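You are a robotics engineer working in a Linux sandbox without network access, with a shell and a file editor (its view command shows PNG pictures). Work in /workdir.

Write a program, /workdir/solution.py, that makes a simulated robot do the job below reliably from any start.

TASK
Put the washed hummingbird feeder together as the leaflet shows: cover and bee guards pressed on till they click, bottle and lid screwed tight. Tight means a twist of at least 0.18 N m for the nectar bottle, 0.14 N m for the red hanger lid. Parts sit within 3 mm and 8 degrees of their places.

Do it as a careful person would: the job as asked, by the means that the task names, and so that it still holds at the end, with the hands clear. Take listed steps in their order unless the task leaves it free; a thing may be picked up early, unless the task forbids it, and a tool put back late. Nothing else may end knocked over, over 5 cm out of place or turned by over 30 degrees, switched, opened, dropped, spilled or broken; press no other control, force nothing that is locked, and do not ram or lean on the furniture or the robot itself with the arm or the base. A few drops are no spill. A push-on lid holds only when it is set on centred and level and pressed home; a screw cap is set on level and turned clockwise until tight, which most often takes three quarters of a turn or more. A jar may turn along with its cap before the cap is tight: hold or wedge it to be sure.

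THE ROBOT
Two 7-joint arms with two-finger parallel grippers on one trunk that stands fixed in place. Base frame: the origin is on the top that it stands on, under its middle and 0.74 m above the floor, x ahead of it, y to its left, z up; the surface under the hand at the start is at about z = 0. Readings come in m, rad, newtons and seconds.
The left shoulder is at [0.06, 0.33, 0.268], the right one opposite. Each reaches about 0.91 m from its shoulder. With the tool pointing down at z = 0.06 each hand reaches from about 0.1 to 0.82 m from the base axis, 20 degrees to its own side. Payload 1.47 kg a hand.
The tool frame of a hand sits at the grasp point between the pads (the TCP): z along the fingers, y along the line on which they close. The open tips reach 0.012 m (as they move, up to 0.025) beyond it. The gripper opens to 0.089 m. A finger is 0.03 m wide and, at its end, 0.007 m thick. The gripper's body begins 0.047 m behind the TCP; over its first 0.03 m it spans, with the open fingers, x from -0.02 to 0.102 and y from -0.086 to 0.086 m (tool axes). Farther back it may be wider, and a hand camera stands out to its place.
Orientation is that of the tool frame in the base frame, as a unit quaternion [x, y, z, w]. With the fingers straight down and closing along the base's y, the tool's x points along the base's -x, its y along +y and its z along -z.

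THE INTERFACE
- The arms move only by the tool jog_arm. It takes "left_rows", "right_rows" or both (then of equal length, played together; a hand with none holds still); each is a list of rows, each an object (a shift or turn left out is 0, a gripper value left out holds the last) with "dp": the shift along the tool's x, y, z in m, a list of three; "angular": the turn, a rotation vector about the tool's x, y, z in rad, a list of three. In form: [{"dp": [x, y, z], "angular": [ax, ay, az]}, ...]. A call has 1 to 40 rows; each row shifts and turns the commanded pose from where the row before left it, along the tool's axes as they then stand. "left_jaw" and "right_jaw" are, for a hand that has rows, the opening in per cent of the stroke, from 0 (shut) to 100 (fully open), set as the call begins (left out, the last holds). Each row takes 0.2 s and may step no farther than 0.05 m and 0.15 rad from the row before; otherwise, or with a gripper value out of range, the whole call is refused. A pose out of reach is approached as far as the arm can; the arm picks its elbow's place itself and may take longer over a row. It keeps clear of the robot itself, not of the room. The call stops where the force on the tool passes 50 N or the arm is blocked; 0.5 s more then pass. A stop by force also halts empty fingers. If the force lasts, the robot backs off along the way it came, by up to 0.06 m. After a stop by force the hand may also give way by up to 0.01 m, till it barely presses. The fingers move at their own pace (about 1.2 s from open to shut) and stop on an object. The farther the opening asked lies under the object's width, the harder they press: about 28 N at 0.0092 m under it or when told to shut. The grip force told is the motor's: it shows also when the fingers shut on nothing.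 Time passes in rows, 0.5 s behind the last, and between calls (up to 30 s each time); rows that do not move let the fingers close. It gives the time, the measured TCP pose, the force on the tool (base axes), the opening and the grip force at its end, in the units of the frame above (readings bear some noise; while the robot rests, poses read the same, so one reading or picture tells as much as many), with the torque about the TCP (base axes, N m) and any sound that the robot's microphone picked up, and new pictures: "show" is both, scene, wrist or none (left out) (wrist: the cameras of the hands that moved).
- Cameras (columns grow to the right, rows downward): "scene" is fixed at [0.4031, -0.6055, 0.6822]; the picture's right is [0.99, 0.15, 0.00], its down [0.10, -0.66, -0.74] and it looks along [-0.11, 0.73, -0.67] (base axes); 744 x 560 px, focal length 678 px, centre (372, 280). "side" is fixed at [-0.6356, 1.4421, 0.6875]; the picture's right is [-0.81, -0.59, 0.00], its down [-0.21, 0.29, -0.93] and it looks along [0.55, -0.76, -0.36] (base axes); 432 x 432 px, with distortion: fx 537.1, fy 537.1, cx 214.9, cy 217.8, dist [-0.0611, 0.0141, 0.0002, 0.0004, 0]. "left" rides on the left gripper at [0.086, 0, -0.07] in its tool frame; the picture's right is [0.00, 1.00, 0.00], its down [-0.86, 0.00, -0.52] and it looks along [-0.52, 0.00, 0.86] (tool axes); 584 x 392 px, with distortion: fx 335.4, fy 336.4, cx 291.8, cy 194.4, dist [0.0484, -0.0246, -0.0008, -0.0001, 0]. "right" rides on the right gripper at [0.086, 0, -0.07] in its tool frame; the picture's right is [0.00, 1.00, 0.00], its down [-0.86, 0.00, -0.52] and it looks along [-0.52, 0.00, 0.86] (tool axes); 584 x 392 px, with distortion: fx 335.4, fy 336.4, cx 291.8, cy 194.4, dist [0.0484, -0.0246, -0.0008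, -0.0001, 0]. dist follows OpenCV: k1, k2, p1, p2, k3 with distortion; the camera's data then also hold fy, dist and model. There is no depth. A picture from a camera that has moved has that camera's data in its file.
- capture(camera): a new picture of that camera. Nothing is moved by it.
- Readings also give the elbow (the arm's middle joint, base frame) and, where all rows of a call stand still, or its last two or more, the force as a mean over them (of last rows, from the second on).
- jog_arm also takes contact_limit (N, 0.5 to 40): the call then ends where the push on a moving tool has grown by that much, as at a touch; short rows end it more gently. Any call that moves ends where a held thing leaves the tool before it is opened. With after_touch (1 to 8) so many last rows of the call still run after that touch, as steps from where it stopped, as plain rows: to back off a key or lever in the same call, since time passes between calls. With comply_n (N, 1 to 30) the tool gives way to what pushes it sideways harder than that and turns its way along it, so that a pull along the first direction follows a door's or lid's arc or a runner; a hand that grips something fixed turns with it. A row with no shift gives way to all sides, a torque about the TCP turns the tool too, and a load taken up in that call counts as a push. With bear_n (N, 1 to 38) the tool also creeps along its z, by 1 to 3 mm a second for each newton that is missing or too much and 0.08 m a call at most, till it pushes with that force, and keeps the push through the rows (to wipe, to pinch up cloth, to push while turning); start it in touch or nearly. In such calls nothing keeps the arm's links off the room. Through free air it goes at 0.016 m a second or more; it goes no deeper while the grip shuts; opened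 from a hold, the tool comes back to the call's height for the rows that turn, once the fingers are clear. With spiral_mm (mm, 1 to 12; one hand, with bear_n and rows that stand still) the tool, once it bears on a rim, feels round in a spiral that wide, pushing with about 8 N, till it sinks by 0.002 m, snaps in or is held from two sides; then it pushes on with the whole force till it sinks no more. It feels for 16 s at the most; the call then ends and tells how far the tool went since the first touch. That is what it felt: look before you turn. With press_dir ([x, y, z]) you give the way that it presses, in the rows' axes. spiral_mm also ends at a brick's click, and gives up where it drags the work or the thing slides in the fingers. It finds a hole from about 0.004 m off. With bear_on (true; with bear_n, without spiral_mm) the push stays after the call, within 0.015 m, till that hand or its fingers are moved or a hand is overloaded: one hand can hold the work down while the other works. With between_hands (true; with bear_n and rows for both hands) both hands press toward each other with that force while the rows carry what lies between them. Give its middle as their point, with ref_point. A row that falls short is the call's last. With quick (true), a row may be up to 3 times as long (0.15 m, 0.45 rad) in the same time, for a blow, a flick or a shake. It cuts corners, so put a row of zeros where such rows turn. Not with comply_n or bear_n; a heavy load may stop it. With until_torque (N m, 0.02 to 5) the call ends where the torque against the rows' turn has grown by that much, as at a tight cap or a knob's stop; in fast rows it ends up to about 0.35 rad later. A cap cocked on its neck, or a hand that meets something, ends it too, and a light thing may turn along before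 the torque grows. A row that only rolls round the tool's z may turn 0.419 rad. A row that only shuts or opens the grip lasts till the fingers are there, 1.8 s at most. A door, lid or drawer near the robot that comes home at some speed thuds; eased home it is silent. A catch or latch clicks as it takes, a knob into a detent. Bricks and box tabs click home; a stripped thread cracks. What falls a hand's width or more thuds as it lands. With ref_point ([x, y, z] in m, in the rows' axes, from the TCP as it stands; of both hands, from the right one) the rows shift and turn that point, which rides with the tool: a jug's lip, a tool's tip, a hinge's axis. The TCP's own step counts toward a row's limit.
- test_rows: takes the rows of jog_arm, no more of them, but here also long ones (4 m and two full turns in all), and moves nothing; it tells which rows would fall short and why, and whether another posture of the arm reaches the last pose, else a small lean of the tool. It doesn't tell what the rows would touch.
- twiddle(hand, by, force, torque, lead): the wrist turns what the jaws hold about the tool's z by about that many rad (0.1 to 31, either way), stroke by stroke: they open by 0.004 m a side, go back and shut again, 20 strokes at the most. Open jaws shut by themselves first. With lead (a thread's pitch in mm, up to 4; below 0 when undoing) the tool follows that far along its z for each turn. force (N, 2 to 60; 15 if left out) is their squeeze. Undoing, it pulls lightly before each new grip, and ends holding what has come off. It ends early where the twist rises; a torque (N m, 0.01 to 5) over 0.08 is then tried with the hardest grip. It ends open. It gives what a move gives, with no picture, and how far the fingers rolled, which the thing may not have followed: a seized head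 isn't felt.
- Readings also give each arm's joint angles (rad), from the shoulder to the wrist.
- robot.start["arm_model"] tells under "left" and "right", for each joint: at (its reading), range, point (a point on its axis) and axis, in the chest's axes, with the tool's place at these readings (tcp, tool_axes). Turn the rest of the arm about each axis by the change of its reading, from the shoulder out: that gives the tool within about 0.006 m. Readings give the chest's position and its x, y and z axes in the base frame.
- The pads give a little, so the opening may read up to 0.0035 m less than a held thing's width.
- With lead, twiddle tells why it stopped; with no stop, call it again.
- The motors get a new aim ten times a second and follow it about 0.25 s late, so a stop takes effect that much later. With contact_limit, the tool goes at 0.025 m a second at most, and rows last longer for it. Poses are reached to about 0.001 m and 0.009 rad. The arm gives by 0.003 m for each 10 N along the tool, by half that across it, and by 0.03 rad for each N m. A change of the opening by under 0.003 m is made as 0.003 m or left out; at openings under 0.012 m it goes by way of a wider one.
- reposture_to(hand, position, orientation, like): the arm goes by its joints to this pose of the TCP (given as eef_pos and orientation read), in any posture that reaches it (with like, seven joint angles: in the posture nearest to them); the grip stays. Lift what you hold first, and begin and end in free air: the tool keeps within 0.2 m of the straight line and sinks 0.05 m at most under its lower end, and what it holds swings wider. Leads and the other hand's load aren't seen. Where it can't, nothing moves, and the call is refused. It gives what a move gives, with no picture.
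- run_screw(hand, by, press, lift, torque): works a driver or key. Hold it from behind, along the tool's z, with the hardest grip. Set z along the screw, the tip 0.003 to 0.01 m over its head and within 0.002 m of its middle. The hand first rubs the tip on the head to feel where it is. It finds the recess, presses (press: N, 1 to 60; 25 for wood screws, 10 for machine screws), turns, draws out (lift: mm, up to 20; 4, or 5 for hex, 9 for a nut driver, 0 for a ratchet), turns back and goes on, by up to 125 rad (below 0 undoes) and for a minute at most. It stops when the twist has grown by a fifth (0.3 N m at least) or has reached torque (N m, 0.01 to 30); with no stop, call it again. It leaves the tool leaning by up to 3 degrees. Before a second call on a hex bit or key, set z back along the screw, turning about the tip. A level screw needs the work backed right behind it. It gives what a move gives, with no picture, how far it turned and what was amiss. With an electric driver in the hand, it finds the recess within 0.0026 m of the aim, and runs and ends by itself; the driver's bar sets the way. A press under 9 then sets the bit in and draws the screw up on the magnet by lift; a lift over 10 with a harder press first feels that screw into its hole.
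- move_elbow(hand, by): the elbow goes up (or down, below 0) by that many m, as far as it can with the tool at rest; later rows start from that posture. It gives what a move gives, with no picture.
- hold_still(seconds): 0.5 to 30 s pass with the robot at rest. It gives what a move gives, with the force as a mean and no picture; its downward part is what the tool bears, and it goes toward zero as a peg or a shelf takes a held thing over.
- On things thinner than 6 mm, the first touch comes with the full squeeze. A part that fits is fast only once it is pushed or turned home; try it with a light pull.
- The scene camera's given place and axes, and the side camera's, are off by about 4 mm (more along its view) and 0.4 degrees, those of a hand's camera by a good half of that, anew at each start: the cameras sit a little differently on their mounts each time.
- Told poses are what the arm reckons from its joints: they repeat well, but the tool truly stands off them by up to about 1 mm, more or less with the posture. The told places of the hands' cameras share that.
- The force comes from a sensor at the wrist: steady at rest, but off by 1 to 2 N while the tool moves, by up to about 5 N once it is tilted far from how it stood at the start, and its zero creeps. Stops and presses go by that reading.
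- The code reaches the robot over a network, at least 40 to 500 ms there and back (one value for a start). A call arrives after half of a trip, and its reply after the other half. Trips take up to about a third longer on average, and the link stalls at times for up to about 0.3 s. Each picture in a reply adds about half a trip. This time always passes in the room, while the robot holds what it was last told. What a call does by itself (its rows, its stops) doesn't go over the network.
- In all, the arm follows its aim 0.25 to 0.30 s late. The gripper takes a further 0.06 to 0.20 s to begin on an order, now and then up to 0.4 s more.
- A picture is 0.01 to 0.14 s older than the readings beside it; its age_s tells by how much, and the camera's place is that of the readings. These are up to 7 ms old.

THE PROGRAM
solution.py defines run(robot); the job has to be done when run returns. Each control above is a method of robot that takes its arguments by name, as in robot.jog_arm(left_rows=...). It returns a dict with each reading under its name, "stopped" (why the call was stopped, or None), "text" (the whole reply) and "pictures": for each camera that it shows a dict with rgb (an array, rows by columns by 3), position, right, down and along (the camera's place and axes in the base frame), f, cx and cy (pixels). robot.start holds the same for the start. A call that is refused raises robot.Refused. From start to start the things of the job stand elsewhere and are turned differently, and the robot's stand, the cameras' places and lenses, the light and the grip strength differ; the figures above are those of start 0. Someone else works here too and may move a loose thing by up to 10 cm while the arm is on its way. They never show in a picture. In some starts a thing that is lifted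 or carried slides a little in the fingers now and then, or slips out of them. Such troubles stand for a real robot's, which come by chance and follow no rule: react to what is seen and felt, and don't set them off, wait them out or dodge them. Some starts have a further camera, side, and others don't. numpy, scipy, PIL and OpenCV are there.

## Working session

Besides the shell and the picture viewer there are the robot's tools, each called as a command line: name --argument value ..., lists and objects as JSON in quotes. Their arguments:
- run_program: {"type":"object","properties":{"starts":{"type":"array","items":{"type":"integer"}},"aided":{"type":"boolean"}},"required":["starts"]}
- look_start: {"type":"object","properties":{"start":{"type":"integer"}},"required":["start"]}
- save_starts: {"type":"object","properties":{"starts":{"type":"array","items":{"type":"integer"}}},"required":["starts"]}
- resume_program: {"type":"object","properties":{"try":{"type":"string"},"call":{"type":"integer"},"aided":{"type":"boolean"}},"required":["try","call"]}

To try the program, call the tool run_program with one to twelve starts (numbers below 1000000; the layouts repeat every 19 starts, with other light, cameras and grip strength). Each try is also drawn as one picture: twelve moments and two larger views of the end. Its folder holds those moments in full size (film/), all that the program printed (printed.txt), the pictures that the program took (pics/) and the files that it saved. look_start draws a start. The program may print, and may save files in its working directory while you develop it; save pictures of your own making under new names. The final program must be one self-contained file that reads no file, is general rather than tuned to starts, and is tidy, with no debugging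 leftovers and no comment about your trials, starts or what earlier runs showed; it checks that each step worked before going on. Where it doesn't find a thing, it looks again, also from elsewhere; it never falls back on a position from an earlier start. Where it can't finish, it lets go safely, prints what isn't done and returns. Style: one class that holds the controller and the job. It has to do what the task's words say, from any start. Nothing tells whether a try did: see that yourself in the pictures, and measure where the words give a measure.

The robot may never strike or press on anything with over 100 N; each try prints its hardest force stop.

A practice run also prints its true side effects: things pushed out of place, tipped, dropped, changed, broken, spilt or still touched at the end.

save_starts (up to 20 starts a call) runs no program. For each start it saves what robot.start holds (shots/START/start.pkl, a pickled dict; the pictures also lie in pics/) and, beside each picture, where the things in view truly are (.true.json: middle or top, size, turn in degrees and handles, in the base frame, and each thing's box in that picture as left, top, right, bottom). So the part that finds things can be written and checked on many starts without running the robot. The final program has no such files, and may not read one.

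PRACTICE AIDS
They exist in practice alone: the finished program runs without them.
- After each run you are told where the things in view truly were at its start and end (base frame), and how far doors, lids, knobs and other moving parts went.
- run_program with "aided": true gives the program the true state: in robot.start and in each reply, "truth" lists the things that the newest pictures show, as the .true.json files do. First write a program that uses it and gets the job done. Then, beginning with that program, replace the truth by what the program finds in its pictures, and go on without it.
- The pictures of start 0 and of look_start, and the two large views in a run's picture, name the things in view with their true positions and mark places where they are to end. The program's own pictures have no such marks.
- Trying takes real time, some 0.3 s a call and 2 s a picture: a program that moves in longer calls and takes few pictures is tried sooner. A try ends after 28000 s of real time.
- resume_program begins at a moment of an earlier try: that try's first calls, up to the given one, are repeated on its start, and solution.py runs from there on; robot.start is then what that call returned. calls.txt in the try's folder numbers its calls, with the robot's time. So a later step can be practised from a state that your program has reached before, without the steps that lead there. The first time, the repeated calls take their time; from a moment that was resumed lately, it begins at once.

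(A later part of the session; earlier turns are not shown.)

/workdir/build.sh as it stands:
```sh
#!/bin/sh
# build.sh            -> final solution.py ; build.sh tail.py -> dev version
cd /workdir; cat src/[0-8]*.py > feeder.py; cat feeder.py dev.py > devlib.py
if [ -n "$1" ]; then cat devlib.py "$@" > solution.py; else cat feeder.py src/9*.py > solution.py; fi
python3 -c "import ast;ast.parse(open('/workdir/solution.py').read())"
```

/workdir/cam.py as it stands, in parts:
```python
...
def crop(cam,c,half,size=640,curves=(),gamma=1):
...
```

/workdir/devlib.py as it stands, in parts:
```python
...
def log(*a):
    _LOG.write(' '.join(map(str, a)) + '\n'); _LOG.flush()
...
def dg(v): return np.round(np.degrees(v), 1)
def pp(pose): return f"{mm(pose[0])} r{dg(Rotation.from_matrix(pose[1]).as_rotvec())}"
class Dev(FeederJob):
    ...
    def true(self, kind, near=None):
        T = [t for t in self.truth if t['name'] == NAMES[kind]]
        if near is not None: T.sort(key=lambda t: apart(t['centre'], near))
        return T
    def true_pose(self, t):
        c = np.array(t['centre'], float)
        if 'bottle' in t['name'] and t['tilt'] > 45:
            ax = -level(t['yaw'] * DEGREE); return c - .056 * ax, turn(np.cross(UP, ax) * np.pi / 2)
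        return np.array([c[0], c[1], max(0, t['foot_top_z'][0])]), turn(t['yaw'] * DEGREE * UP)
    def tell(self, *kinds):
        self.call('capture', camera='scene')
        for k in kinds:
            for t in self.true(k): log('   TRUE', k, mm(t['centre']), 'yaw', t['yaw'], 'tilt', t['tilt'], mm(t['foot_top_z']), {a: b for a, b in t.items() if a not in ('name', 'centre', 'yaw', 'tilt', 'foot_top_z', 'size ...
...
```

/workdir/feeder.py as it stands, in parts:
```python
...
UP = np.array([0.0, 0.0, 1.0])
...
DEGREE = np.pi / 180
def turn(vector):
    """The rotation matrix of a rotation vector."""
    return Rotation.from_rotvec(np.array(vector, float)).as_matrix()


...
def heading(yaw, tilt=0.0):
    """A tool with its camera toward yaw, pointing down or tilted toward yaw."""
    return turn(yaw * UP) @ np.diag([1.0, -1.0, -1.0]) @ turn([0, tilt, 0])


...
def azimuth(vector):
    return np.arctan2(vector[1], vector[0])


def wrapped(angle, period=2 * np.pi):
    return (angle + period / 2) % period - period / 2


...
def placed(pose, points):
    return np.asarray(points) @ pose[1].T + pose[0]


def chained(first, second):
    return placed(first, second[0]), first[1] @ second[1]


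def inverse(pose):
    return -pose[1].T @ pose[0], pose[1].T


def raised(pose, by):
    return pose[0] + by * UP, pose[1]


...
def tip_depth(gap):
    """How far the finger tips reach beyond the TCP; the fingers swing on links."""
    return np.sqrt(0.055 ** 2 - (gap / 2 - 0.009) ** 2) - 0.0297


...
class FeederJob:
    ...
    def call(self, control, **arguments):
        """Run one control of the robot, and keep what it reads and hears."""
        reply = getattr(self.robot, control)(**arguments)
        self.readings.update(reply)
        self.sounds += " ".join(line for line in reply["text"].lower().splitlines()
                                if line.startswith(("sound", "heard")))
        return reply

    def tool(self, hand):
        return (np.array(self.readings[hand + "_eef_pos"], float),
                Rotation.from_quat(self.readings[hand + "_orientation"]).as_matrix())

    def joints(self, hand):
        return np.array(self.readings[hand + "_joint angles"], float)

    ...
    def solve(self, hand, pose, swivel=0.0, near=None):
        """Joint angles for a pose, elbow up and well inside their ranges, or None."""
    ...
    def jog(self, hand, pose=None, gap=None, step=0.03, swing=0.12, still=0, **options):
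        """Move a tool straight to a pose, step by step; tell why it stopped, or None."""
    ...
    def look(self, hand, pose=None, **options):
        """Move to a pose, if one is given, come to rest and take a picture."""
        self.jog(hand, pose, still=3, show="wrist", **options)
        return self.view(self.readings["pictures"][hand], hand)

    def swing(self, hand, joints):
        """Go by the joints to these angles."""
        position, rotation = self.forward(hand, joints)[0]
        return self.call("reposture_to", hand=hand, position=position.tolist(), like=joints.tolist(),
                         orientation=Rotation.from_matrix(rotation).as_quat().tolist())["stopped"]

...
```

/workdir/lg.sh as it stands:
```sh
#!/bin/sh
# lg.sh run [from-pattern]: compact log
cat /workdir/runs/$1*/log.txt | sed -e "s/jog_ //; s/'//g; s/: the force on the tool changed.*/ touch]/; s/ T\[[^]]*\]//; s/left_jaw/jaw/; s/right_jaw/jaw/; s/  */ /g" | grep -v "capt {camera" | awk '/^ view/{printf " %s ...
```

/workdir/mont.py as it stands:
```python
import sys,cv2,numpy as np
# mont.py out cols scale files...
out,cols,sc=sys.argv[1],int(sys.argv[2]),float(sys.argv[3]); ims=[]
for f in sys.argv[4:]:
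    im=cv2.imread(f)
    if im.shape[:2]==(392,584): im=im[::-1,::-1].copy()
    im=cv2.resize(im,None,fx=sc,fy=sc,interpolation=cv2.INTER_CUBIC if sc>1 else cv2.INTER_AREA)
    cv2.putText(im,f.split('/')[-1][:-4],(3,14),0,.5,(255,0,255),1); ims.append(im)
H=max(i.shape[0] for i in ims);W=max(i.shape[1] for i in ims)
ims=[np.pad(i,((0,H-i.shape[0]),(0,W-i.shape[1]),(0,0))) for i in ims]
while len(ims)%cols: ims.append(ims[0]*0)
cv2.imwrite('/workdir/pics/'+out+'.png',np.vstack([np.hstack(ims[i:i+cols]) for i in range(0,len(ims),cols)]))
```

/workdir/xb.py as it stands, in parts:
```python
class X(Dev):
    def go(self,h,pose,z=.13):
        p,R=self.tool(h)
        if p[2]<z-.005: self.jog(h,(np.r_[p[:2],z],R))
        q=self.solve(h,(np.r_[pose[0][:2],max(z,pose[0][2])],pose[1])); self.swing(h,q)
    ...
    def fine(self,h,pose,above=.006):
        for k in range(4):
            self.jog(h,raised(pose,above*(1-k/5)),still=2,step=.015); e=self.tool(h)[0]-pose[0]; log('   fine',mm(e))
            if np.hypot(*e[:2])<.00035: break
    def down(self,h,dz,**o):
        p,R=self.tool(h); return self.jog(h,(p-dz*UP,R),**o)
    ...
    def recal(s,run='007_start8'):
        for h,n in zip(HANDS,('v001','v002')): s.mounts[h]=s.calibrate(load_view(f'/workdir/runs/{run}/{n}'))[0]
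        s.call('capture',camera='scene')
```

```bash
cd /workdir && ./lg.sh 008
```

```text
2 t237 {jaw: 50.62} l [297.3 -93.9 70.4] yaw-61 z[ 0. -0.] F[-0.1, 0.0, -0.1] gap44.9/0.1  v001
--- tip 0.003 gap 0.025
3 t238 {jaw: 44.99} l [296.7 -94.3 38.2] yaw-61 z[-0.1 0.1] F[-0.2, 0.0, -0.1] gap39.9/0.0 
4 t240 l [297.1 -94.1 27.7] yaw-61 z[ 0. -0.] F[0.2, 0.0, -0.1] gap39.9/0.0 
5 t242 {jaw: 28.12} l [297.1 -94.4 27.9] yaw-61 z[ 0. -0.] F[0.6, 1.4, 2.1] gap25.7/1.9 
6 t244 l [296.8 -95. 27.6] yaw-61 z[ 0. -0.] F[1.0, 0.7, 1.6] gap25.7/1.6  v002
7 t246 l [296.6 -93.6 57.7] yaw-61 z[ 0. -0.] F[0.1, 0.0, -0.3] gap25.1/1.2  v003
 TRUE seal [296. -93. 33.] yaw 38.0 tilt 0 [30. 36.] 
9 t248 l [297.5 -93.5 28.1] yaw-61 z[ 0. -0.] F[0.1, 0.0, -0.1] gap25.1/1.3 
10 t249 {jaw: 44.99} l [297.5 -93.5 28.2] yaw-61 z[ 0. -0.] F[0.0, 0.0, -0.2] gap40.3/0.0 
11 t250 l [296.7 -93.9 57.6] yaw-61 z[ 0. -0.] F[-0.2, 0.0, -0.3] gap40.3/0.0 
 TRUE seal [297. -93. 3.] yaw 40.0 tilt 0 [0. 6.] 
--- tip 0.003 gap 0.022
13 t252 {jaw: 44.99} l [297.5 -93.9 39. ] yaw-61 z[-0.2 -0. ] F[0.3, 0.2, 0.2] gap40.3/0.1 
14 t253 l [296.7 -92.4 27.6] yaw-61 z[ 0. -0.] F[0.1, 0.0, 0.0] gap40.3/0.0 
15 t255 {jaw: 24.75} l [296.6 -92.8 28.4] yaw-61 z[ 0. -0.] F[-0.1, 0.0, 0.4] gap21.5/2.7 
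16 t256 l [296.6 -92.8 28.4] yaw-61 z[ 0. -0.] F[-0.1, -0.1, 0.2] gap21.5/3.5  v004
17 t258 l [297.2 -92.6 57.1] yaw-61 z[ 0. -0.] F[0.0, -0.3, -0.4] gap21.5/3.2  v005
 TRUE seal [297. -92. 32.] yaw 44.0 tilt 0 [29. 35.] 
19 t260 l [297.2 -93.1 28. ] yaw-61 z[ 0. -0.] F[0.0, -0.1, -0.1] gap21.5/3.3 
20 t262 {jaw: 44.99} l [297.2 -93.1 28. ] yaw-61 z[ 0. -0.] F[0.0, -0.1, -0.1] gap40.3/0.0 
21 t263 l [296.2 -93.4 58.4] yaw-61 z[ 0.1 -0.1] F[0.0, 0.0, -0.3] gap40.3/0.0 
 TRUE seal [297. -93. 3.] yaw 44.0 tilt 0 [0. 6.] 
--- tip 0.003 gap 0.018
23 t264 {jaw: 44.99} l [297.6 -92.5 38. ] yaw-61 z[ 0. -0.] F[0.0, -0.1, 0.0] gap40.3/0.1 
24 t266 l [297.3 -93.6 28.6] yaw-61 z[ 0. -0.] F[0.1, -0.1, -0.1] gap40.3/0.0 
25 t268 {jaw: 20.25} l [297.2 -93.7 28.8] yaw-61 z[-0.2 -0. ] F[-0.4, 0.5, 2.3] gap19.1/5.9 
26 t269 l [297.2 -93.7 28.8] yaw-61 z[-0.2 -0. ] F[-0.3, 0.4, 2.5] gap19.1/5.9  v006
27 t272 l [296.4 -92.8 57.6] yaw-61 z[0.3 0.2] F[0.0, -0.1, -0.3] gap19.1/6.0  v007
 TRUE seal [296. -92. 32.] yaw 44.0 tilt 1 [29. 35.] 
29 t274 l [297.4 -93.2 28.5] yaw-61 z[ 0. -0.] F[0.6, 0.8, 1.1] gap19.1/6.5 
30 t275 {jaw: 44.99} l [297.2 -93.3 28.4] yaw-61 z[ 0. -0.] F[0.1, 0.0, -0.2] gap39.9/0.1 
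31 t276 l [296.6 -92.5 58.5] yaw-61 z[ 0.1 -0.1] F[-0.4, -0.6, 0.2] gap39.9/0.0 
 TRUE seal [297. -93. 3.] yaw 44.0 tilt 0 [0. 6.] 
--- tip 0.0015 gap 0.028
33 t278 {jaw: 44.99} l [297.7 -93. 35.7] yaw-61 z[ 0. -0.] F[0.1, 0.5, -0.7] gap39.9/0.0 
34 t279 l [296.5 -93.2 26.5] yaw-61 z[ 0. -0.] F[0.0, 0.0, -0.3] gap39.9/0.0 
35 t281 {jaw: 31.5} l [296.5 -93.2 26.6] yaw-61 z[ 0. -0.] F[-0.2, 0.2, 0.2] gap28.7/1.9 
36 t282 l [296.5 -93.2 26.6] yaw-61 z[ 0. -0.] F[-0.1, 0.2, 0.3] gap28.7/2.0  v008
37 t284 l [296.8 -93.1 56.5] yaw-61 z[ 0. -0.] F[0.1, 0.1, -0.2] gap28.1/0.0  v009
 TRUE seal [296. -93. 3.] yaw 44.0 tilt 0 [0. 6.] 
39 t286 l [297. -93.5 30.4] yaw-61 z[-0.2 -0.1] F[-2.0, 3.5, 9.1] gap28.7/2.1 
40 t288 {jaw: 44.99} l [296.8 -93.6 30.8] yaw-61 z[-0.2 -0.1] F[0.2, 0.0, -0.2] gap39.9/0.0 
41 t289 l [297.2 -92. 52.3] yaw-61 z[0. 0.3] F[0.0, 0.1, -0.2] gap39.9/0.1 
 TRUE seal [297. -93. 3.] yaw 44.0 tilt 0 [0. 6.] 
--- tip 0.0015 gap 0.025
43 t290 {jaw: 44.99} l [297.9 -92.9 36.9] yaw-60 z[ 0.1 -0.5] F[-0.1, 0.5, -0.1] gap39.9/0.0 
44 t292 l [296.7 -93.4 26.5] yaw-61 z[0.1 0.4] F[0.0, 0.0, -0.3] gap39.9/0.1 
45 t294 {jaw: 28.12} l [296.7 -93.5 26.7] yaw-61 z[0.1 0.4] F[0.1, 0.0, -0.1] gap26.1/2.0 
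46 t296 l [296.6 -93.5 26.8] yaw-61 z[0.1 0.4] F[0.2, 0.0, 0.1] gap18.5/7.4  v010
47 t298 l [296.9 -92.6 56.1] yaw-61 z[-0.3 0. ] F[-0.3, 0.0, -0.3] gap24.8/0.0  v011
 TRUE seal [297. -93. 3.] yaw 44.0 tilt 0 [0. 6.] 
49 t300 l [297.3 -93.3 31. ] yaw-61 z[-0. -0.3] F[-2.0, 3.9, 10.3] gap24.8/0.6 
50 t302 {jaw: 44.99} l [297.2 -93.1 31.1] yaw-61 z[ 0. -0.2] F[0.0, 0.1, -0.1] gap39.6/0.1 
51 t303 l [297.1 -93.1 52.8] yaw-61 z[-0. -0.3] F[0.1, 0.1, -0.2] gap39.6/0.1 
 TRUE seal [297. -93. 3.] yaw 44.0 tilt 0 [0. 6.] 
--- tip 0.0015 gap 0.012
53 t304 {jaw: 44.99} l [296.9 -93.7 36.6] yaw-61 z[0.2 0.4] F[0.1, -0.3, -0.2] gap39.6/0.1 
54 t306 l [296.7 -92.3 26.3] yaw-61 z[-0.1 0.1] F[0.0, -0.1, -0.3] gap39.6/0.2 
55 t308 {jaw: 13.5} l [296.6 -92.5 27. ] yaw-61 z[-0.1 0.1] F[-0.4, 0.6, 2.4] gap15.8/15.9 
56 t309 l [296.6 -92.5 27. ] yaw-61 z[-0.1 0.1] F[-0.4, 0.6, 2.4] gap15.8/15.4  v012
57 t311 l [296.9 -92.4 55.8] yaw-61 z[-0.1 0.1] F[0.1, 0.1, -0.5] gap15.8/15.2  v013
 TRUE seal [297. -93. 32.] yaw 44.0 tilt 0 [29. 35.] 
59 t314 l [296.7 -93.3 26.9] yaw-61 z[ 0.1 -0.2] F[0.0, -0.2, -0.3] gap16.5/15.0 
60 t315 {jaw: 44.99} l [296.7 -93.2 26.9] yaw-61 z[ 0.1 -0.2] F[0.1, -0.2, -0.3] gap39.6/0.1 
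61 t316 l [297.7 -93.4 57.1] yaw-61 z[-0.1 0.1] F[-0.1, -0.2, -0.1] gap39.6/0.0 
 TRUE seal [297. -94. 3.] yaw 44.0 tilt 0 [0. 6.] 
```

```bash
cd /workdir && cat > crop.py <<'E'
import sys,cv2,numpy as np
# crop.py out cols scale gamma x0 y0 x1 y1 files (hand images, rotated coordinates)
out,cols,sc,ga=sys.argv[1],int(sys.argv[2]),float(sys.argv[3]),float(sys.argv[4]); x0,y0,x1,y1=map(int,sys.argv[5:9]); ims=[]
for f in sys.argv[9:]:
    im=cv2.imread(f)
    if im.shape[:2]==(392,584): im=im[::-1,::-1]
    im=(255*(im[y0:y1,x0:x1]/255.)**ga).astype(np.uint8)
    im=cv2.resize(im,None,fx=sc,fy=sc,interpolation=cv2.INTER_CUBIC); cv2.putText(im,f.split('/')[-1][:-4],(3,14),0,.5,(255,0,255),1); ims.append(im)
while len(ims)%cols: ims.append(ims[0]*0)
cv2.imwrite('/workdir/pics/'+out+'.png',np.vstack([np.hstack(ims[i:i+cols]) for i in range(0,len(ims),cols)]))
E
python3 crop.py m 4 2 0.5 210 80 380 230 runs/008_start8/v0{02,03,04,05,06,07,08,09,10,11,12,13}.png
```

```text
(no output)
```

View /workdir/pics/m.png

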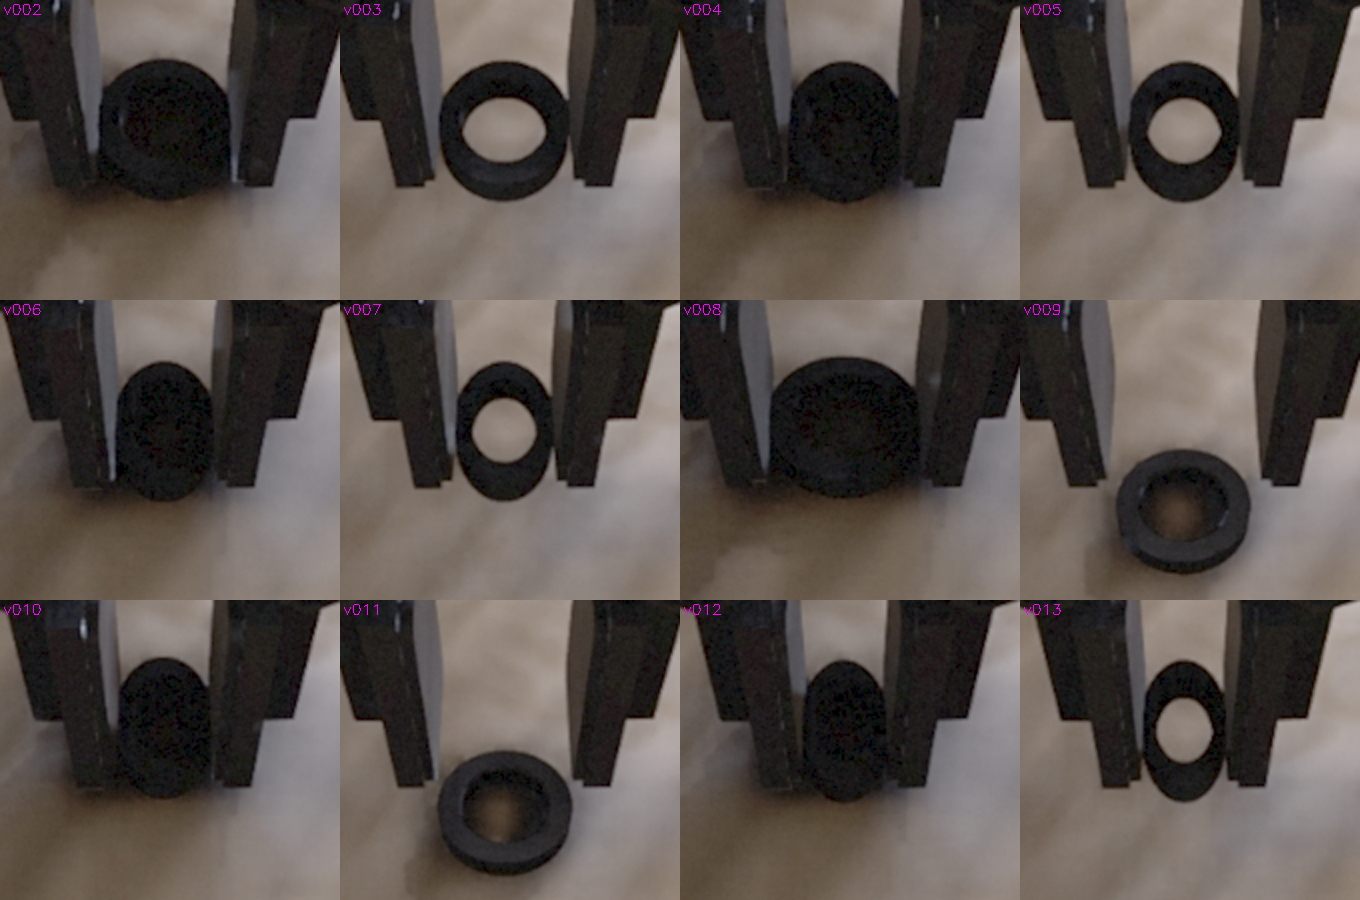

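```bash
cd /workdir
cat > x4.py <<'E'
def run(robot):
    j=X(robot); j.recal(); h='left'
    cover=(np.array([.3626,.2510,.022]),turn(-163.8*DEGREE*UP))
    seal=j.true_pose(j.true('seal')[0]); R=j.tool(h)[1]; v=j.look(h,(seal[0]+.07*UP,R),gap=.045); seal=j.f(v,'seal',seal)
    g=(seal[0]+(.0028+tip_depth(.021))*UP,R); j.jog(h,g,step=.007,still=2); j.jog(h,gap=.02); v=j.look(h); rel=chained(inverse(v.tool),seal); rel[0][1]=0
    j.look(h,raised(g,.06),step=.01); j.tell('seal')
    yaw=j.out(h,cover[0]); yaw+=wrapped(azimuth(cover[1][:,0])+np.pi/4-yaw,np.pi/2); R=heading(yaw)
    tgt=(cover[0]+.0285*UP-R@rel[0],R); j.go(h,tgt); v=j.look(h,raised(tgt,.03)); cover=j.f(v,'cover',cover); tgt=(cover[0]+.0285*UP-R@rel[0],R)
    j.fine(h,tgt); j.look(h); j.down(h,.015,step=.002,contact_limit=2); log('   part at',pp(chained(j.tool(h),rel))); j.look(h); j.tell('seal'); j.look(h,gap=.036); j.look(h,raised(j.tool(h),.05)); j.tell('seal','cover')
    j.go('left',(np.array([.3,.45,.3]),heading(0.4)))
    log('=== BOTTLE'); h='right'
    b=j.true_pose(j.true('bottle')[0]); c=placed(b,[0,0,.056]); a=-b[1][:,2]
    R=heading(j.out(h,c)); j.go(h,(c+.13*UP,R)); v=j.look(h); b=j.f(v,'bottle',b); a=-b[1][:,2]
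    R=heading(azimuth(a),45*DEGREE); g=(placed(b,[0,0,.08])-.008*R[:,2],R); pre=(g[0]-.05*R[:,2]+.02*UP,R)
    for sw in (0,.4,-.4,.8,-.8):
        q=j.solve(h,g,sw); log(sw,q)
        if q is not None: break
    j.swing(h,j.solve(h,raised(pre,.06),near=q)); v=j.look(h,pre); b=j.f(v,'bottle',b)
    g=(placed(b,[0,0,.08])-.008*R[:,2],R); j.look(h,g,step=.01); j.jog(h,gap=0); v=j.look(h); b=j.f(v,'bottle',b); rel=chained(inverse(v.tool),b); log('rel',pp(rel))
    v=j.look(h,raised(g,.12),step=.02); j.f(v,'bottle',chained(v.tool,rel),spread=[.003]*3+[.05]*3); j.tell('bottle')
    opts=[]
    for yaw in np.arange(-180,180,15)*DEGREE:
        R=heading(yaw,-45*DEGREE); t=(cover[0]+.0285*UP-R@rel[0],R); q=j.solve(h,t)
        if q is not None: opts.append((np.abs(q-j.joints(h)).max(),yaw)); log(dg(yaw),q)
    R=heading(min(opts)[1],-45*DEGREE); R=turn(np.cross((R@rel[1])[:,2],UP))@R; t=(cover[0]+.0285*UP-R@rel[0],R)
    j.swing(h,j.solve(h,raised(t,.08))); v=j.look(h); j.tell('bottle'); v=j.look(h,raised(t,.02)); j.f(v,'cover',cover); j.f(v,'bottle',chained(v.tool,rel),spread=[.003]*3+[.05]*3); j.tell('bottle')
    j.fine(h,t); j.look(h); log('   part at',pp(chained(j.tool(h),rel)));j.tell('bottle','cover')
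    j.down(h,.02,step=.002,contact_limit=3); j.look(h); log('   part at',pp(chained(j.tool(h),rel)));j.tell('bottle','cover','seal')
E
./build.sh xb.py x4.py
```

```text
(no output)
```

resume_program --try "runs/007_start8" --call 137 --aided true

```text
start 8: the program ran to its end; ended at 303 s after 45 calls; force stops 0; side effects: hf bottle is still touched; picture: runs/009_start8/film.png
truly, at the start (base frame, m): nectar basin middle [0.36, 0.25, 0.015], turned -90.0 degrees; green perch ring middle [0.199, 0.485, 0.006], turned -100.0 degrees; white feeder flower middle [0.416, 0.361, 0.006], turned 168.0 degrees; white feeder flower middle [0.449, 0.552, 0.006], turned 27.0 degrees; white feeder flower middle [0.252, 0.289, 0.006], turned -174.0 degrees; white feeder flower middle [0.402, 0.473, 0.006], turned -70.0 degrees; black seal ring middle [0.297, -0.094, 0.003], turned 36.0 degrees; red basin cover middle [0.316, 0.09, 0.016], turned -119.0 degrees; yellow bee guard middle [0.473, 0.303, 0.007], turned -84.0 degrees; yellow bee guard middle [0.522, 0.034, 0.007], turned 37.0 degrees; yellow bee guard middle [0.131, 0.091, 0.007], turned 93.0 degrees; yellow bee guard middle [0.496, 0.249, 0.007], turned 145.0 degrees; nectar bottle middle [0.404, -0.112, 0.028], turned 168.0 degrees; red hanger lid middle [0.144, -0.022, 0.018], turned -30.0 degrees; leaflet middle [0.692, 0.203, 0.133], turned -92.0 degrees
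truly, at the end (base frame, m): nectar basin middle [0.364, 0.244, 0.015], turned -89.0 degrees; green perch ring middle [0.365, 0.244, 0.01], turned -179.0 degrees; white feeder flower middle [0.324, 0.233, 0.04], turned -156.0 degrees; white feeder flower middle [0.449, 0.552, 0.006], turned 27.0 degrees; white feeder flower middle [0.252, 0.289, 0.006], turned -174.0 degrees; white feeder flower middle [0.376, 0.205, 0.04], turned 179.0 degrees; black seal ring middle [0.295, -0.094, 0.003], turned 39.0 degrees; red basin cover middle [0.364, 0.244, 0.038], turned -118.0 degrees; yellow bee guard middle [0.325, 0.232, 0.053], turned -63.0 degrees; yellow bee guard middle [0.522, 0.034, 0.007], turned 37.0 degrees; yellow bee guard middle [0.131, 0.091, 0.007], turned 93.0 degrees; yellow bee guard middle [0.376, 0.205, 0.053], turned 82.0 degrees; nectar bottle middle [0.36, 0.24, 0.107], turned -180.0 degrees; red hanger lid middle [0.144, -0.022, 0.018], turned -30.0 degrees; leaflet middle [0.692, 0.203, 0.133], turned -92.0 degrees
```

```bash
cd /workdir && ./lg.sh 009; python3 mont.py m 4 0.66 runs/009_start8/v0*.png
```

```text
2 t237 {jaw: 50.62} l [297.3 -93.9 70.4] yaw-61 z[ 0. -0.] F[-0.1, 0.0, -0.1] gap44.9/0.1  v001
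 fit seal [297.2 -94.7 0. ] r[ 0. 0. 36.] moved [ 0.2 -0.7 0. ] seen 1.00 q 0.59 c 10
3 t240 l [296.1 -95.6 28.6] yaw-61 z[ 0. -0.] F[0.0, 0.0, 0.0] gap44.9/0.1 
4 t242 {jaw: 22.5} l [296.3 -95.7 29. ] yaw-61 z[-0.1 -0.1] F[0.2, 0.1, 1.4] gap21.1/3.4 
5 t243 l [296.2 -95.7 29. ] yaw-61 z[-0.1 -0.1] F[0.3, -0.1, 1.7] gap21.1/4.1  v002
6 t245 l [296.3 -94.9 55.7] yaw-61 z[ 0. -0.] F[0.1, 0.1, -0.3] gap20.1/0.0 [stopped in row 3 (left hand): the held thing left the tool; the commanded pose is now the measured one] v003
 TRUE seal [295. -94. 3.] yaw 39.0 tilt 0 [0. 6.] 
8 t247 l [296.4 -94.5 130.1] yaw-61 z[ 0.1 -0.1] F[0.1, 0.2, 0.0] gap20.1/0.2 
9 t248 repo l [362.4 251.5 130.3] yaw-29 z[-0.1 -0.2] F[0.3, -0.4, -0.2] gap20.1/0.0 q[ 0.26 -0.39 -0.01 2.73 0. 0.8 -0.25] 
10 t250 l [363.3 249.7 109.3] yaw-29 z[-0.1 0.1] F[-0.1, -0.1, -0.1] gap20.1/0.0  v004
 fit cover [363.3 250.7 22. ] r[ -0. -0. -163.8] moved [ 0.7 -0.3 0. ] seen 0.81 q 1.00 c 36
11 t252 l [363.8 250.9 85.7] yaw-29 z[-0.1 0.1] F[0.0, -0.1, -0.1] gap20.1/0.1 
 fine [0.2 0.4 6.2]
12 t253 l [363.5 251.1 84.5] yaw-29 z[ 0.2 -0.2] F[-0.1, 0.0, -0.2] gap20.1/0.0 
 fine [-0.1 0.6 5. ]
13 t254 l [363.7 249.6 82.6] yaw-29 z[-0.1 0.1] F[0.2, 0.0, -0.3] gap20.1/0.0 
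 fine [ 0.1 -0.9 3.1]
14 t256 l [363.4 251. 82.4] yaw-29 z[-0.1 0.1] F[0.0, 0.0, -0.2] gap20.1/0.1 
 fine [-0.2 0.5 2.9]
15 t257 l [363.4 251. 82.4] yaw-29 z[-0.1 0.1] F[0.0, 0.0, -0.3] gap20.1/0.1  v005
16 t259 {contact_limit: 2} l [363.8 250.9 75.6] yaw-29 z[-0.2 0.2] F[-0.4, 0.2, 0.5] gap20.1/0.0 ["stopped in row 5 (left hand) touch]
 part at [363.4 251.2 46.6] r[ 0.2 0. 68. ]
17 t260 l [363.9 250.9 75.6] yaw-29 z[-0.1 0.1] F[-0.4, 0.1, 0.2] gap20.1/0.1  v006
 TRUE seal [295. -94. 3.] yaw 39.0 tilt 0 [0. 6.] 
19 t262 {jaw: 40.49} l [364.1 250.8 75.6] yaw-29 z[ 0. -0.] F[0.1, -0.2, -0.3] gap36.0/0.1  v007
20 t264 l [363.7 250.8 125.3] yaw-29 z[0.1 0.1] F[0.0, 0.1, -0.3] gap36.0/0.1  v008
 TRUE seal [295. -94. 3.] yaw 39.0 tilt 0 [0. 6.] 
 TRUE cover [362. 251. 38.] yaw -119.0 tilt 0 [22. 53.] 
22 t267 repo l [299.9 450.4 300. ] yaw23 z[0.2 0. ] F[0.1, 0.1, -0.1] gap36.0/0.1 q[-0.46 -0.74 -0. 2.46 -0. 1.42 -0.06] 
=== BOTTLE
23 t269 repo r [ 404.4 -111.7 157.5] yaw32 z[0. 0.] F[0.1, 0.0, -0.1] gap88.8/0.1 q[ 0.52 -0.11 0.05 2.38 0.01 0.87 -0. ] 
24 t270 r [ 404.2 -111.8 158.2] yaw32 z[0. 0.] F[0.2, 0.1, -0.2] gap88.8/0.1  v009
 fit bottle [353.9 -86.7 28. ] r[28. 85.7 -9.5] moved [ 4.7 13.6 0. ] seen 1.00 q 0.17 c 2
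0 [ 0.265 0.6288 0. 1.8303 0.4754 1.3655 -2.721 ]
25 t274 repo r [ 464.4 -136.2 149.1] yaw-204 z[-36.9 16.5] F[0.2, -0.2, -1.4] gap88.8/0.1 q[ 0.18 0.51 0.04 1.66 0.42 1.64 -2.62] 
26 t276 r [ 463.6 -136. 89. ] yaw-204 z[-37.1 16.7] F[0.4, -0.1, -1.4] gap88.8/0.0  v010
 fit bottle [361.4 -75.4 28. ] r[ 40.5 81.3 -22.7] moved [ 7.5 11.4 0. ] seen 1.00 q 0.84 c 16
27 t279 r [ 427.6 -130.5 34. ] yaw-204 z[-36.9 16.5] F[0.2, -0.3, -1.6] gap88.8/0.1  v011
28 t282 {jaw: 0.0} r [ 428.1 -130.8 34.8] yaw-204 z[-36.8 16.6] F[0.9, -1.3, 1.4] gap56.1/28.1 
29 t283 r [ 428.1 -130.8 34.8] yaw-204 z[-36.8 16.6] F[0.8, -1.1, 1.3] gap56.1/27.5  v012
 fit bottle [356.7 -71.6 28. ] r[ 39.3 81.8 -21.4] moved [-4.7 3.8 0. ] seen 0.51 q 0.06 c 1
rel [58.6 24.6 67.9] r[ -6.7 -134.9 23.5]
30 t286 r [ 426.8 -130. 152.5] yaw-204 z[-36.8 16.6] F[0.3, -0.2, -2.4] gap56.1/27.7  v013
 fit bottle [354.6 -71. 145.7] r[ 39. 82. -21.] moved [-0.9 -0.2 0.1] seen 0.52 q 0.04 c 1
 TRUE bottle [ 393. -115. 146.] yaw 71.0 tilt 90 [117. 174.] 
-180.0 [ 1.2857 0.5296 0. 1.7358 -1.0208 0.9206 -1.1846]
-165.0 [ 1.2073 0.4444 0. 1.8851 -1.1916 0.665 -1.2646]
-150.0 [ 1.1056 0.4067 0. 1.9576 -1.3804 0.407 -1.3422]
-135.0 [ 0.9956 0.4215 0. 1.947 -1.5802 0.1481 -1.4116]
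-105.0 [1.1141 0.4554 0. 1.9044 1.53 0.1374 1.4732]
-90.0 [1.0162 0.4711 0. 1.8686 1.3334 0.3931 1.4141]
-75.0 [0.934 0.5334 0. 1.7562 1.1583 0.6483 1.3464]
-60.0 [0.876 0.6378 0. 1.5726 1.0048 0.9047 1.2789]
-45.0 [0.8438 0.7839 0. 1.314 0.8742 1.1683 1.2156]
-30.0 [0.8331 1.0016 0. 0.9242 0.7681 1.4656 1.1714]
135.0 [ 1.3609 1.1398 0. 0.651 -0.6539 1.7935 -0.9963]
150.0 [ 1.3578 0.8327 0. 1.2031 -0.7457 1.4465 -1.0307]
165.0 [ 1.3353 0.6569 0. 1.5139 -0.8718 1.1766 -1.1052]
32 t289 repo r [356.6 249.6 223.3] yaw-180 z[ 40.4 -10.5] F[-0.6, 0.0, 0.3] gap56.1/27.8 q[ 1.34 0.64 0.03 1.32 -0.86 1.34 -1.61] 
33 t290 r [356.6 249.6 223.1] yaw-180 z[ 40.4 -10.5] F[-0.5, -0.1, 0.3] gap56.1/28.0  v014
 TRUE bottle [363. 240. 187.] yaw 179.0 tilt 15 [126. 248.] 
35 t292 r [356.6 249.9 163.2] yaw-180 z[ 40.8 -10.4] F[-0.6, 0.0, 0.3] gap56.1/27.2  v015
 fit cover [361.2 250.9 22. ] r[ -0. -0. -163.8] moved [-2. 0.2 0. ] seen 0.32 q 0.73 c 28
 fit bottle [364.3 251.1 70.6] r[ 1.7 -0.2 11.7] moved [0.3 0.2 0. ] seen 0.52 q 0.10 c 1
 TRUE bottle [363. 240. 127.] yaw 179.0 tilt 15 [ 66. 189.] 
37 t294 r [356.7 249.1 149.2] yaw-180 z[ 40.7 -10.3] F[-0.6, 0.1, 0.3] gap56.1/27.7 
 fine [ 0.2 -0.6 6. ]
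38 t295 r [356.7 250.5 148.1] yaw-180 z[ 40.5 -10.1] F[-0.4, 0.2, 0.3] gap56.1/27.6 
 fine [0.2 0.8 4.9]
39 t297 r [355.9 249.9 147.4] yaw-180 z[ 40.6 -10.7] F[-0.5, 0.3, 1.5] gap56.1/27.2 
 fine [-0.6 0.2 4.2]
40 t298 r [355.6 250.5 146.6] yaw-180 z[40.7 -9.7] F[-1.5, 1.4, 3.5] gap56.1/27.5 
 fine [-0.9 0.8 3.4]
41 t300 r [355.9 250.2 146.5] yaw-180 z[40.7 -9.6] F[-1.7, 1.9, 3.6] gap56.1/28.5  v016
 part at [362.7 252.1 53.8] r[ 0.7 -0.1 12.4]
 TRUE bottle [363. 241. 110.] yaw 180.0 tilt 14 [ 49. 171.] 
 TRUE cover [362. 251. 38.] yaw -119.0 tilt 0 [22. 53.] 
43 t301 {contact_limit: 3} r [353.6 248.9 142.8] yaw-179 z[40.8 -9.9] F[0.0, -0.1, 0.8] gap56.1/28.1 ["stopped in row 1 (right hand) touch]
44 t303 r [353.3 249.1 142.9] yaw-179 z[40.8 -9.8] F[-0.3, -0.4, 0.4] gap56.1/27.9  v017
 part at [360.2 250. 50.2] r[ 0.1 -0.1 12.7]
 TRUE bottle [360. 240. 107.] yaw -180.0 tilt 15 [ 45. 168.] 
 TRUE cover [364. 244. 38.] yaw -118.0 tilt 0 [22. 53.] 
 TRUE seal [295. -94. 3.] yaw 39.0 tilt 0 [0. 6.] 
```

View /workdir/pics/m.png

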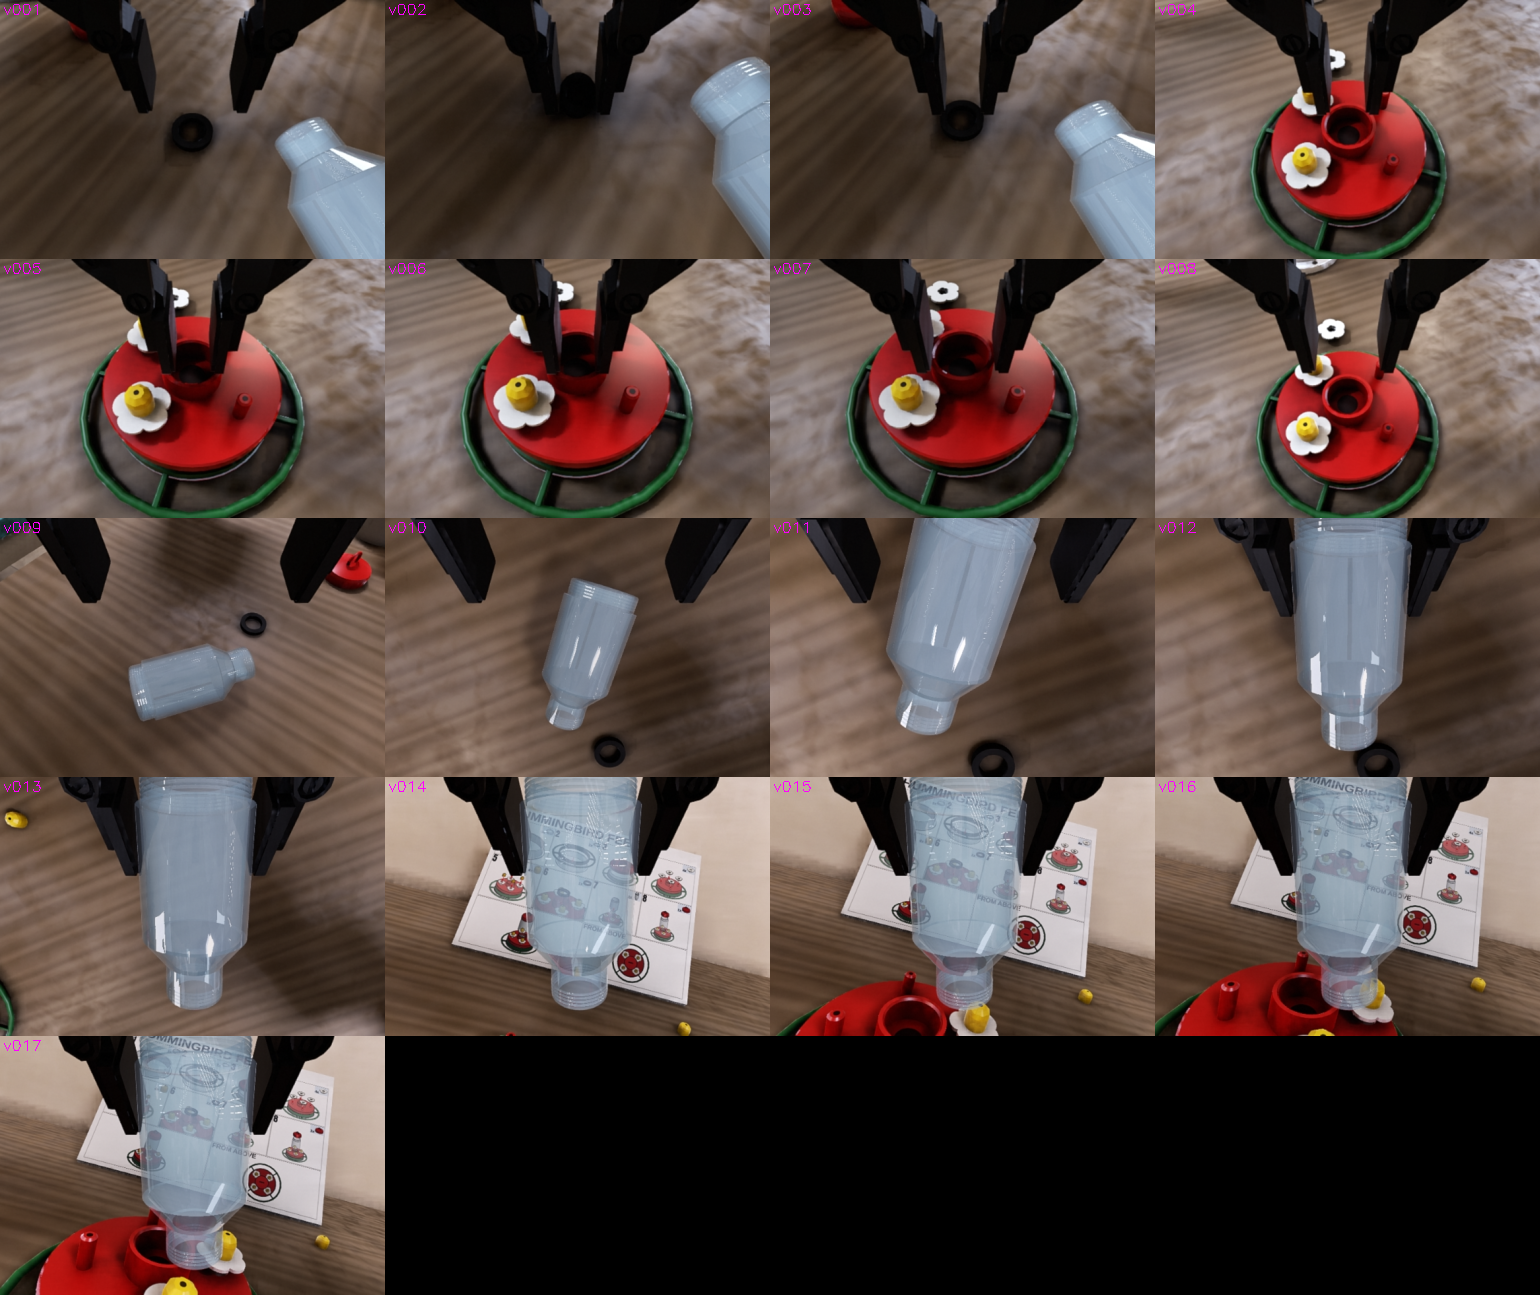

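```bash
cd /workdir
cat > x3.py <<'E'
def run(robot):
    j=X(robot); j.recal(); h='left'
    seal=j.true_pose(j.true('seal')[0]); R=j.tool(h)[1]; j.look(h,(seal[0]+.07*UP,R),gap=.045)
    for tip,gap in((.003,0),(.002,0),(.001,0),(.003,.01),(.002,.01),(.001,.01),(.002,.016),(.001,.016),(.002,.022),(.001,.022),(.001,.025),(.0025,0),(.0015,0),(.002,.016),(.002,.022)):
        seal=j.true_pose(j.true('seal')[0]); log('--- tip',tip,'gap',gap)
        g=(seal[0]+(tip+tip_depth(.02))*UP,R); j.jog(h,raised(g,.01),gap=.04); j.jog(h,g,step=.005,still=2); j.jog(h,gap=gap); j.jog(h,still=3)
        j.look(h,raised(g,.05),step=.01); j.tell('seal')
        if j.true('seal')[0]['centre'][2]>.02: j.jog(h,raised(g,.002),step=.01,still=2)
        j.jog(h,gap=.04); j.jog(h,raised(g,.03)); j.call('capture',camera='scene')
E
./build.sh xb.py x3.py
```

```text
(no output)
```

resume_program --try "runs/007_start8" --call 137 --aided true

```text
start 8: the program ran to its end; ended at 435 s after 149 calls; force stops 0; side effects: none; picture: runs/010_start8/film.png
truly, at the start (base frame, m): nectar basin middle [0.36, 0.25, 0.015], turned -90.0 degrees; green perch ring middle [0.199, 0.485, 0.006], turned -100.0 degrees; white feeder flower middle [0.416, 0.361, 0.006], turned 168.0 degrees; white feeder flower middle [0.449, 0.552, 0.006], turned 27.0 degrees; white feeder flower middle [0.252, 0.289, 0.006], turned -174.0 degrees; white feeder flower middle [0.402, 0.473, 0.006], turned -70.0 degrees; black seal ring middle [0.297, -0.094, 0.003], turned 36.0 degrees; red basin cover middle [0.316, 0.09, 0.016], turned -119.0 degrees; yellow bee guard middle [0.473, 0.303, 0.007], turned -84.0 degrees; yellow bee guard middle [0.522, 0.034, 0.007], turned 37.0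 degrees; yellow bee guard middle [0.131, 0.091, 0.007], turned 93.0 degrees; yellow bee guard middle [0.496, 0.249, 0.007], turned 145.0 degrees; nectar bottle middle [0.404, -0.112, 0.028], turned 168.0 degrees; red hanger lid middle [0.144, -0.022, 0.018], turned -30.0 degrees; leaflet middle [0.692, 0.203, 0.133], turned -92.0 degrees
truly, at the end (base frame, m): nectar basin middle [0.362, 0.251, 0.015], turned -90.0 degrees; green perch ring middle [0.363, 0.25, 0.01], turned -180.0 degrees; white feeder flower middle [0.322, 0.24, 0.04], turned -157.0 degrees; white feeder flower middle [0.449, 0.552, 0.006], turned 27.0 degrees; white feeder flower middle [0.252, 0.289, 0.006], turned -174.0 degrees; white feeder flower middle [0.374, 0.212, 0.04], turned 178.0 degrees; black seal ring middle [0.296, -0.098, 0.003], turned 44.0 degrees; red basin cover middle [0.362, 0.251, 0.038], turned -119.0 degrees; yellow bee guard middle [0.323, 0.24, 0.053], turned -64.0 degrees; yellow bee guard middle [0.522, 0.034, 0.007], turned 37.0 degrees; yellow bee guard middle [0.131, 0.091, 0.007], turned 93.0 degrees; yellow bee guard middle [0.374, 0.212, 0.053], turned 81.0 degrees; nectar bottle middle [0.404, -0.112, 0.028], turned 168.0 degrees; red hanger lid middle [0.144, -0.022, 0.018], turned -30.0 degrees
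```

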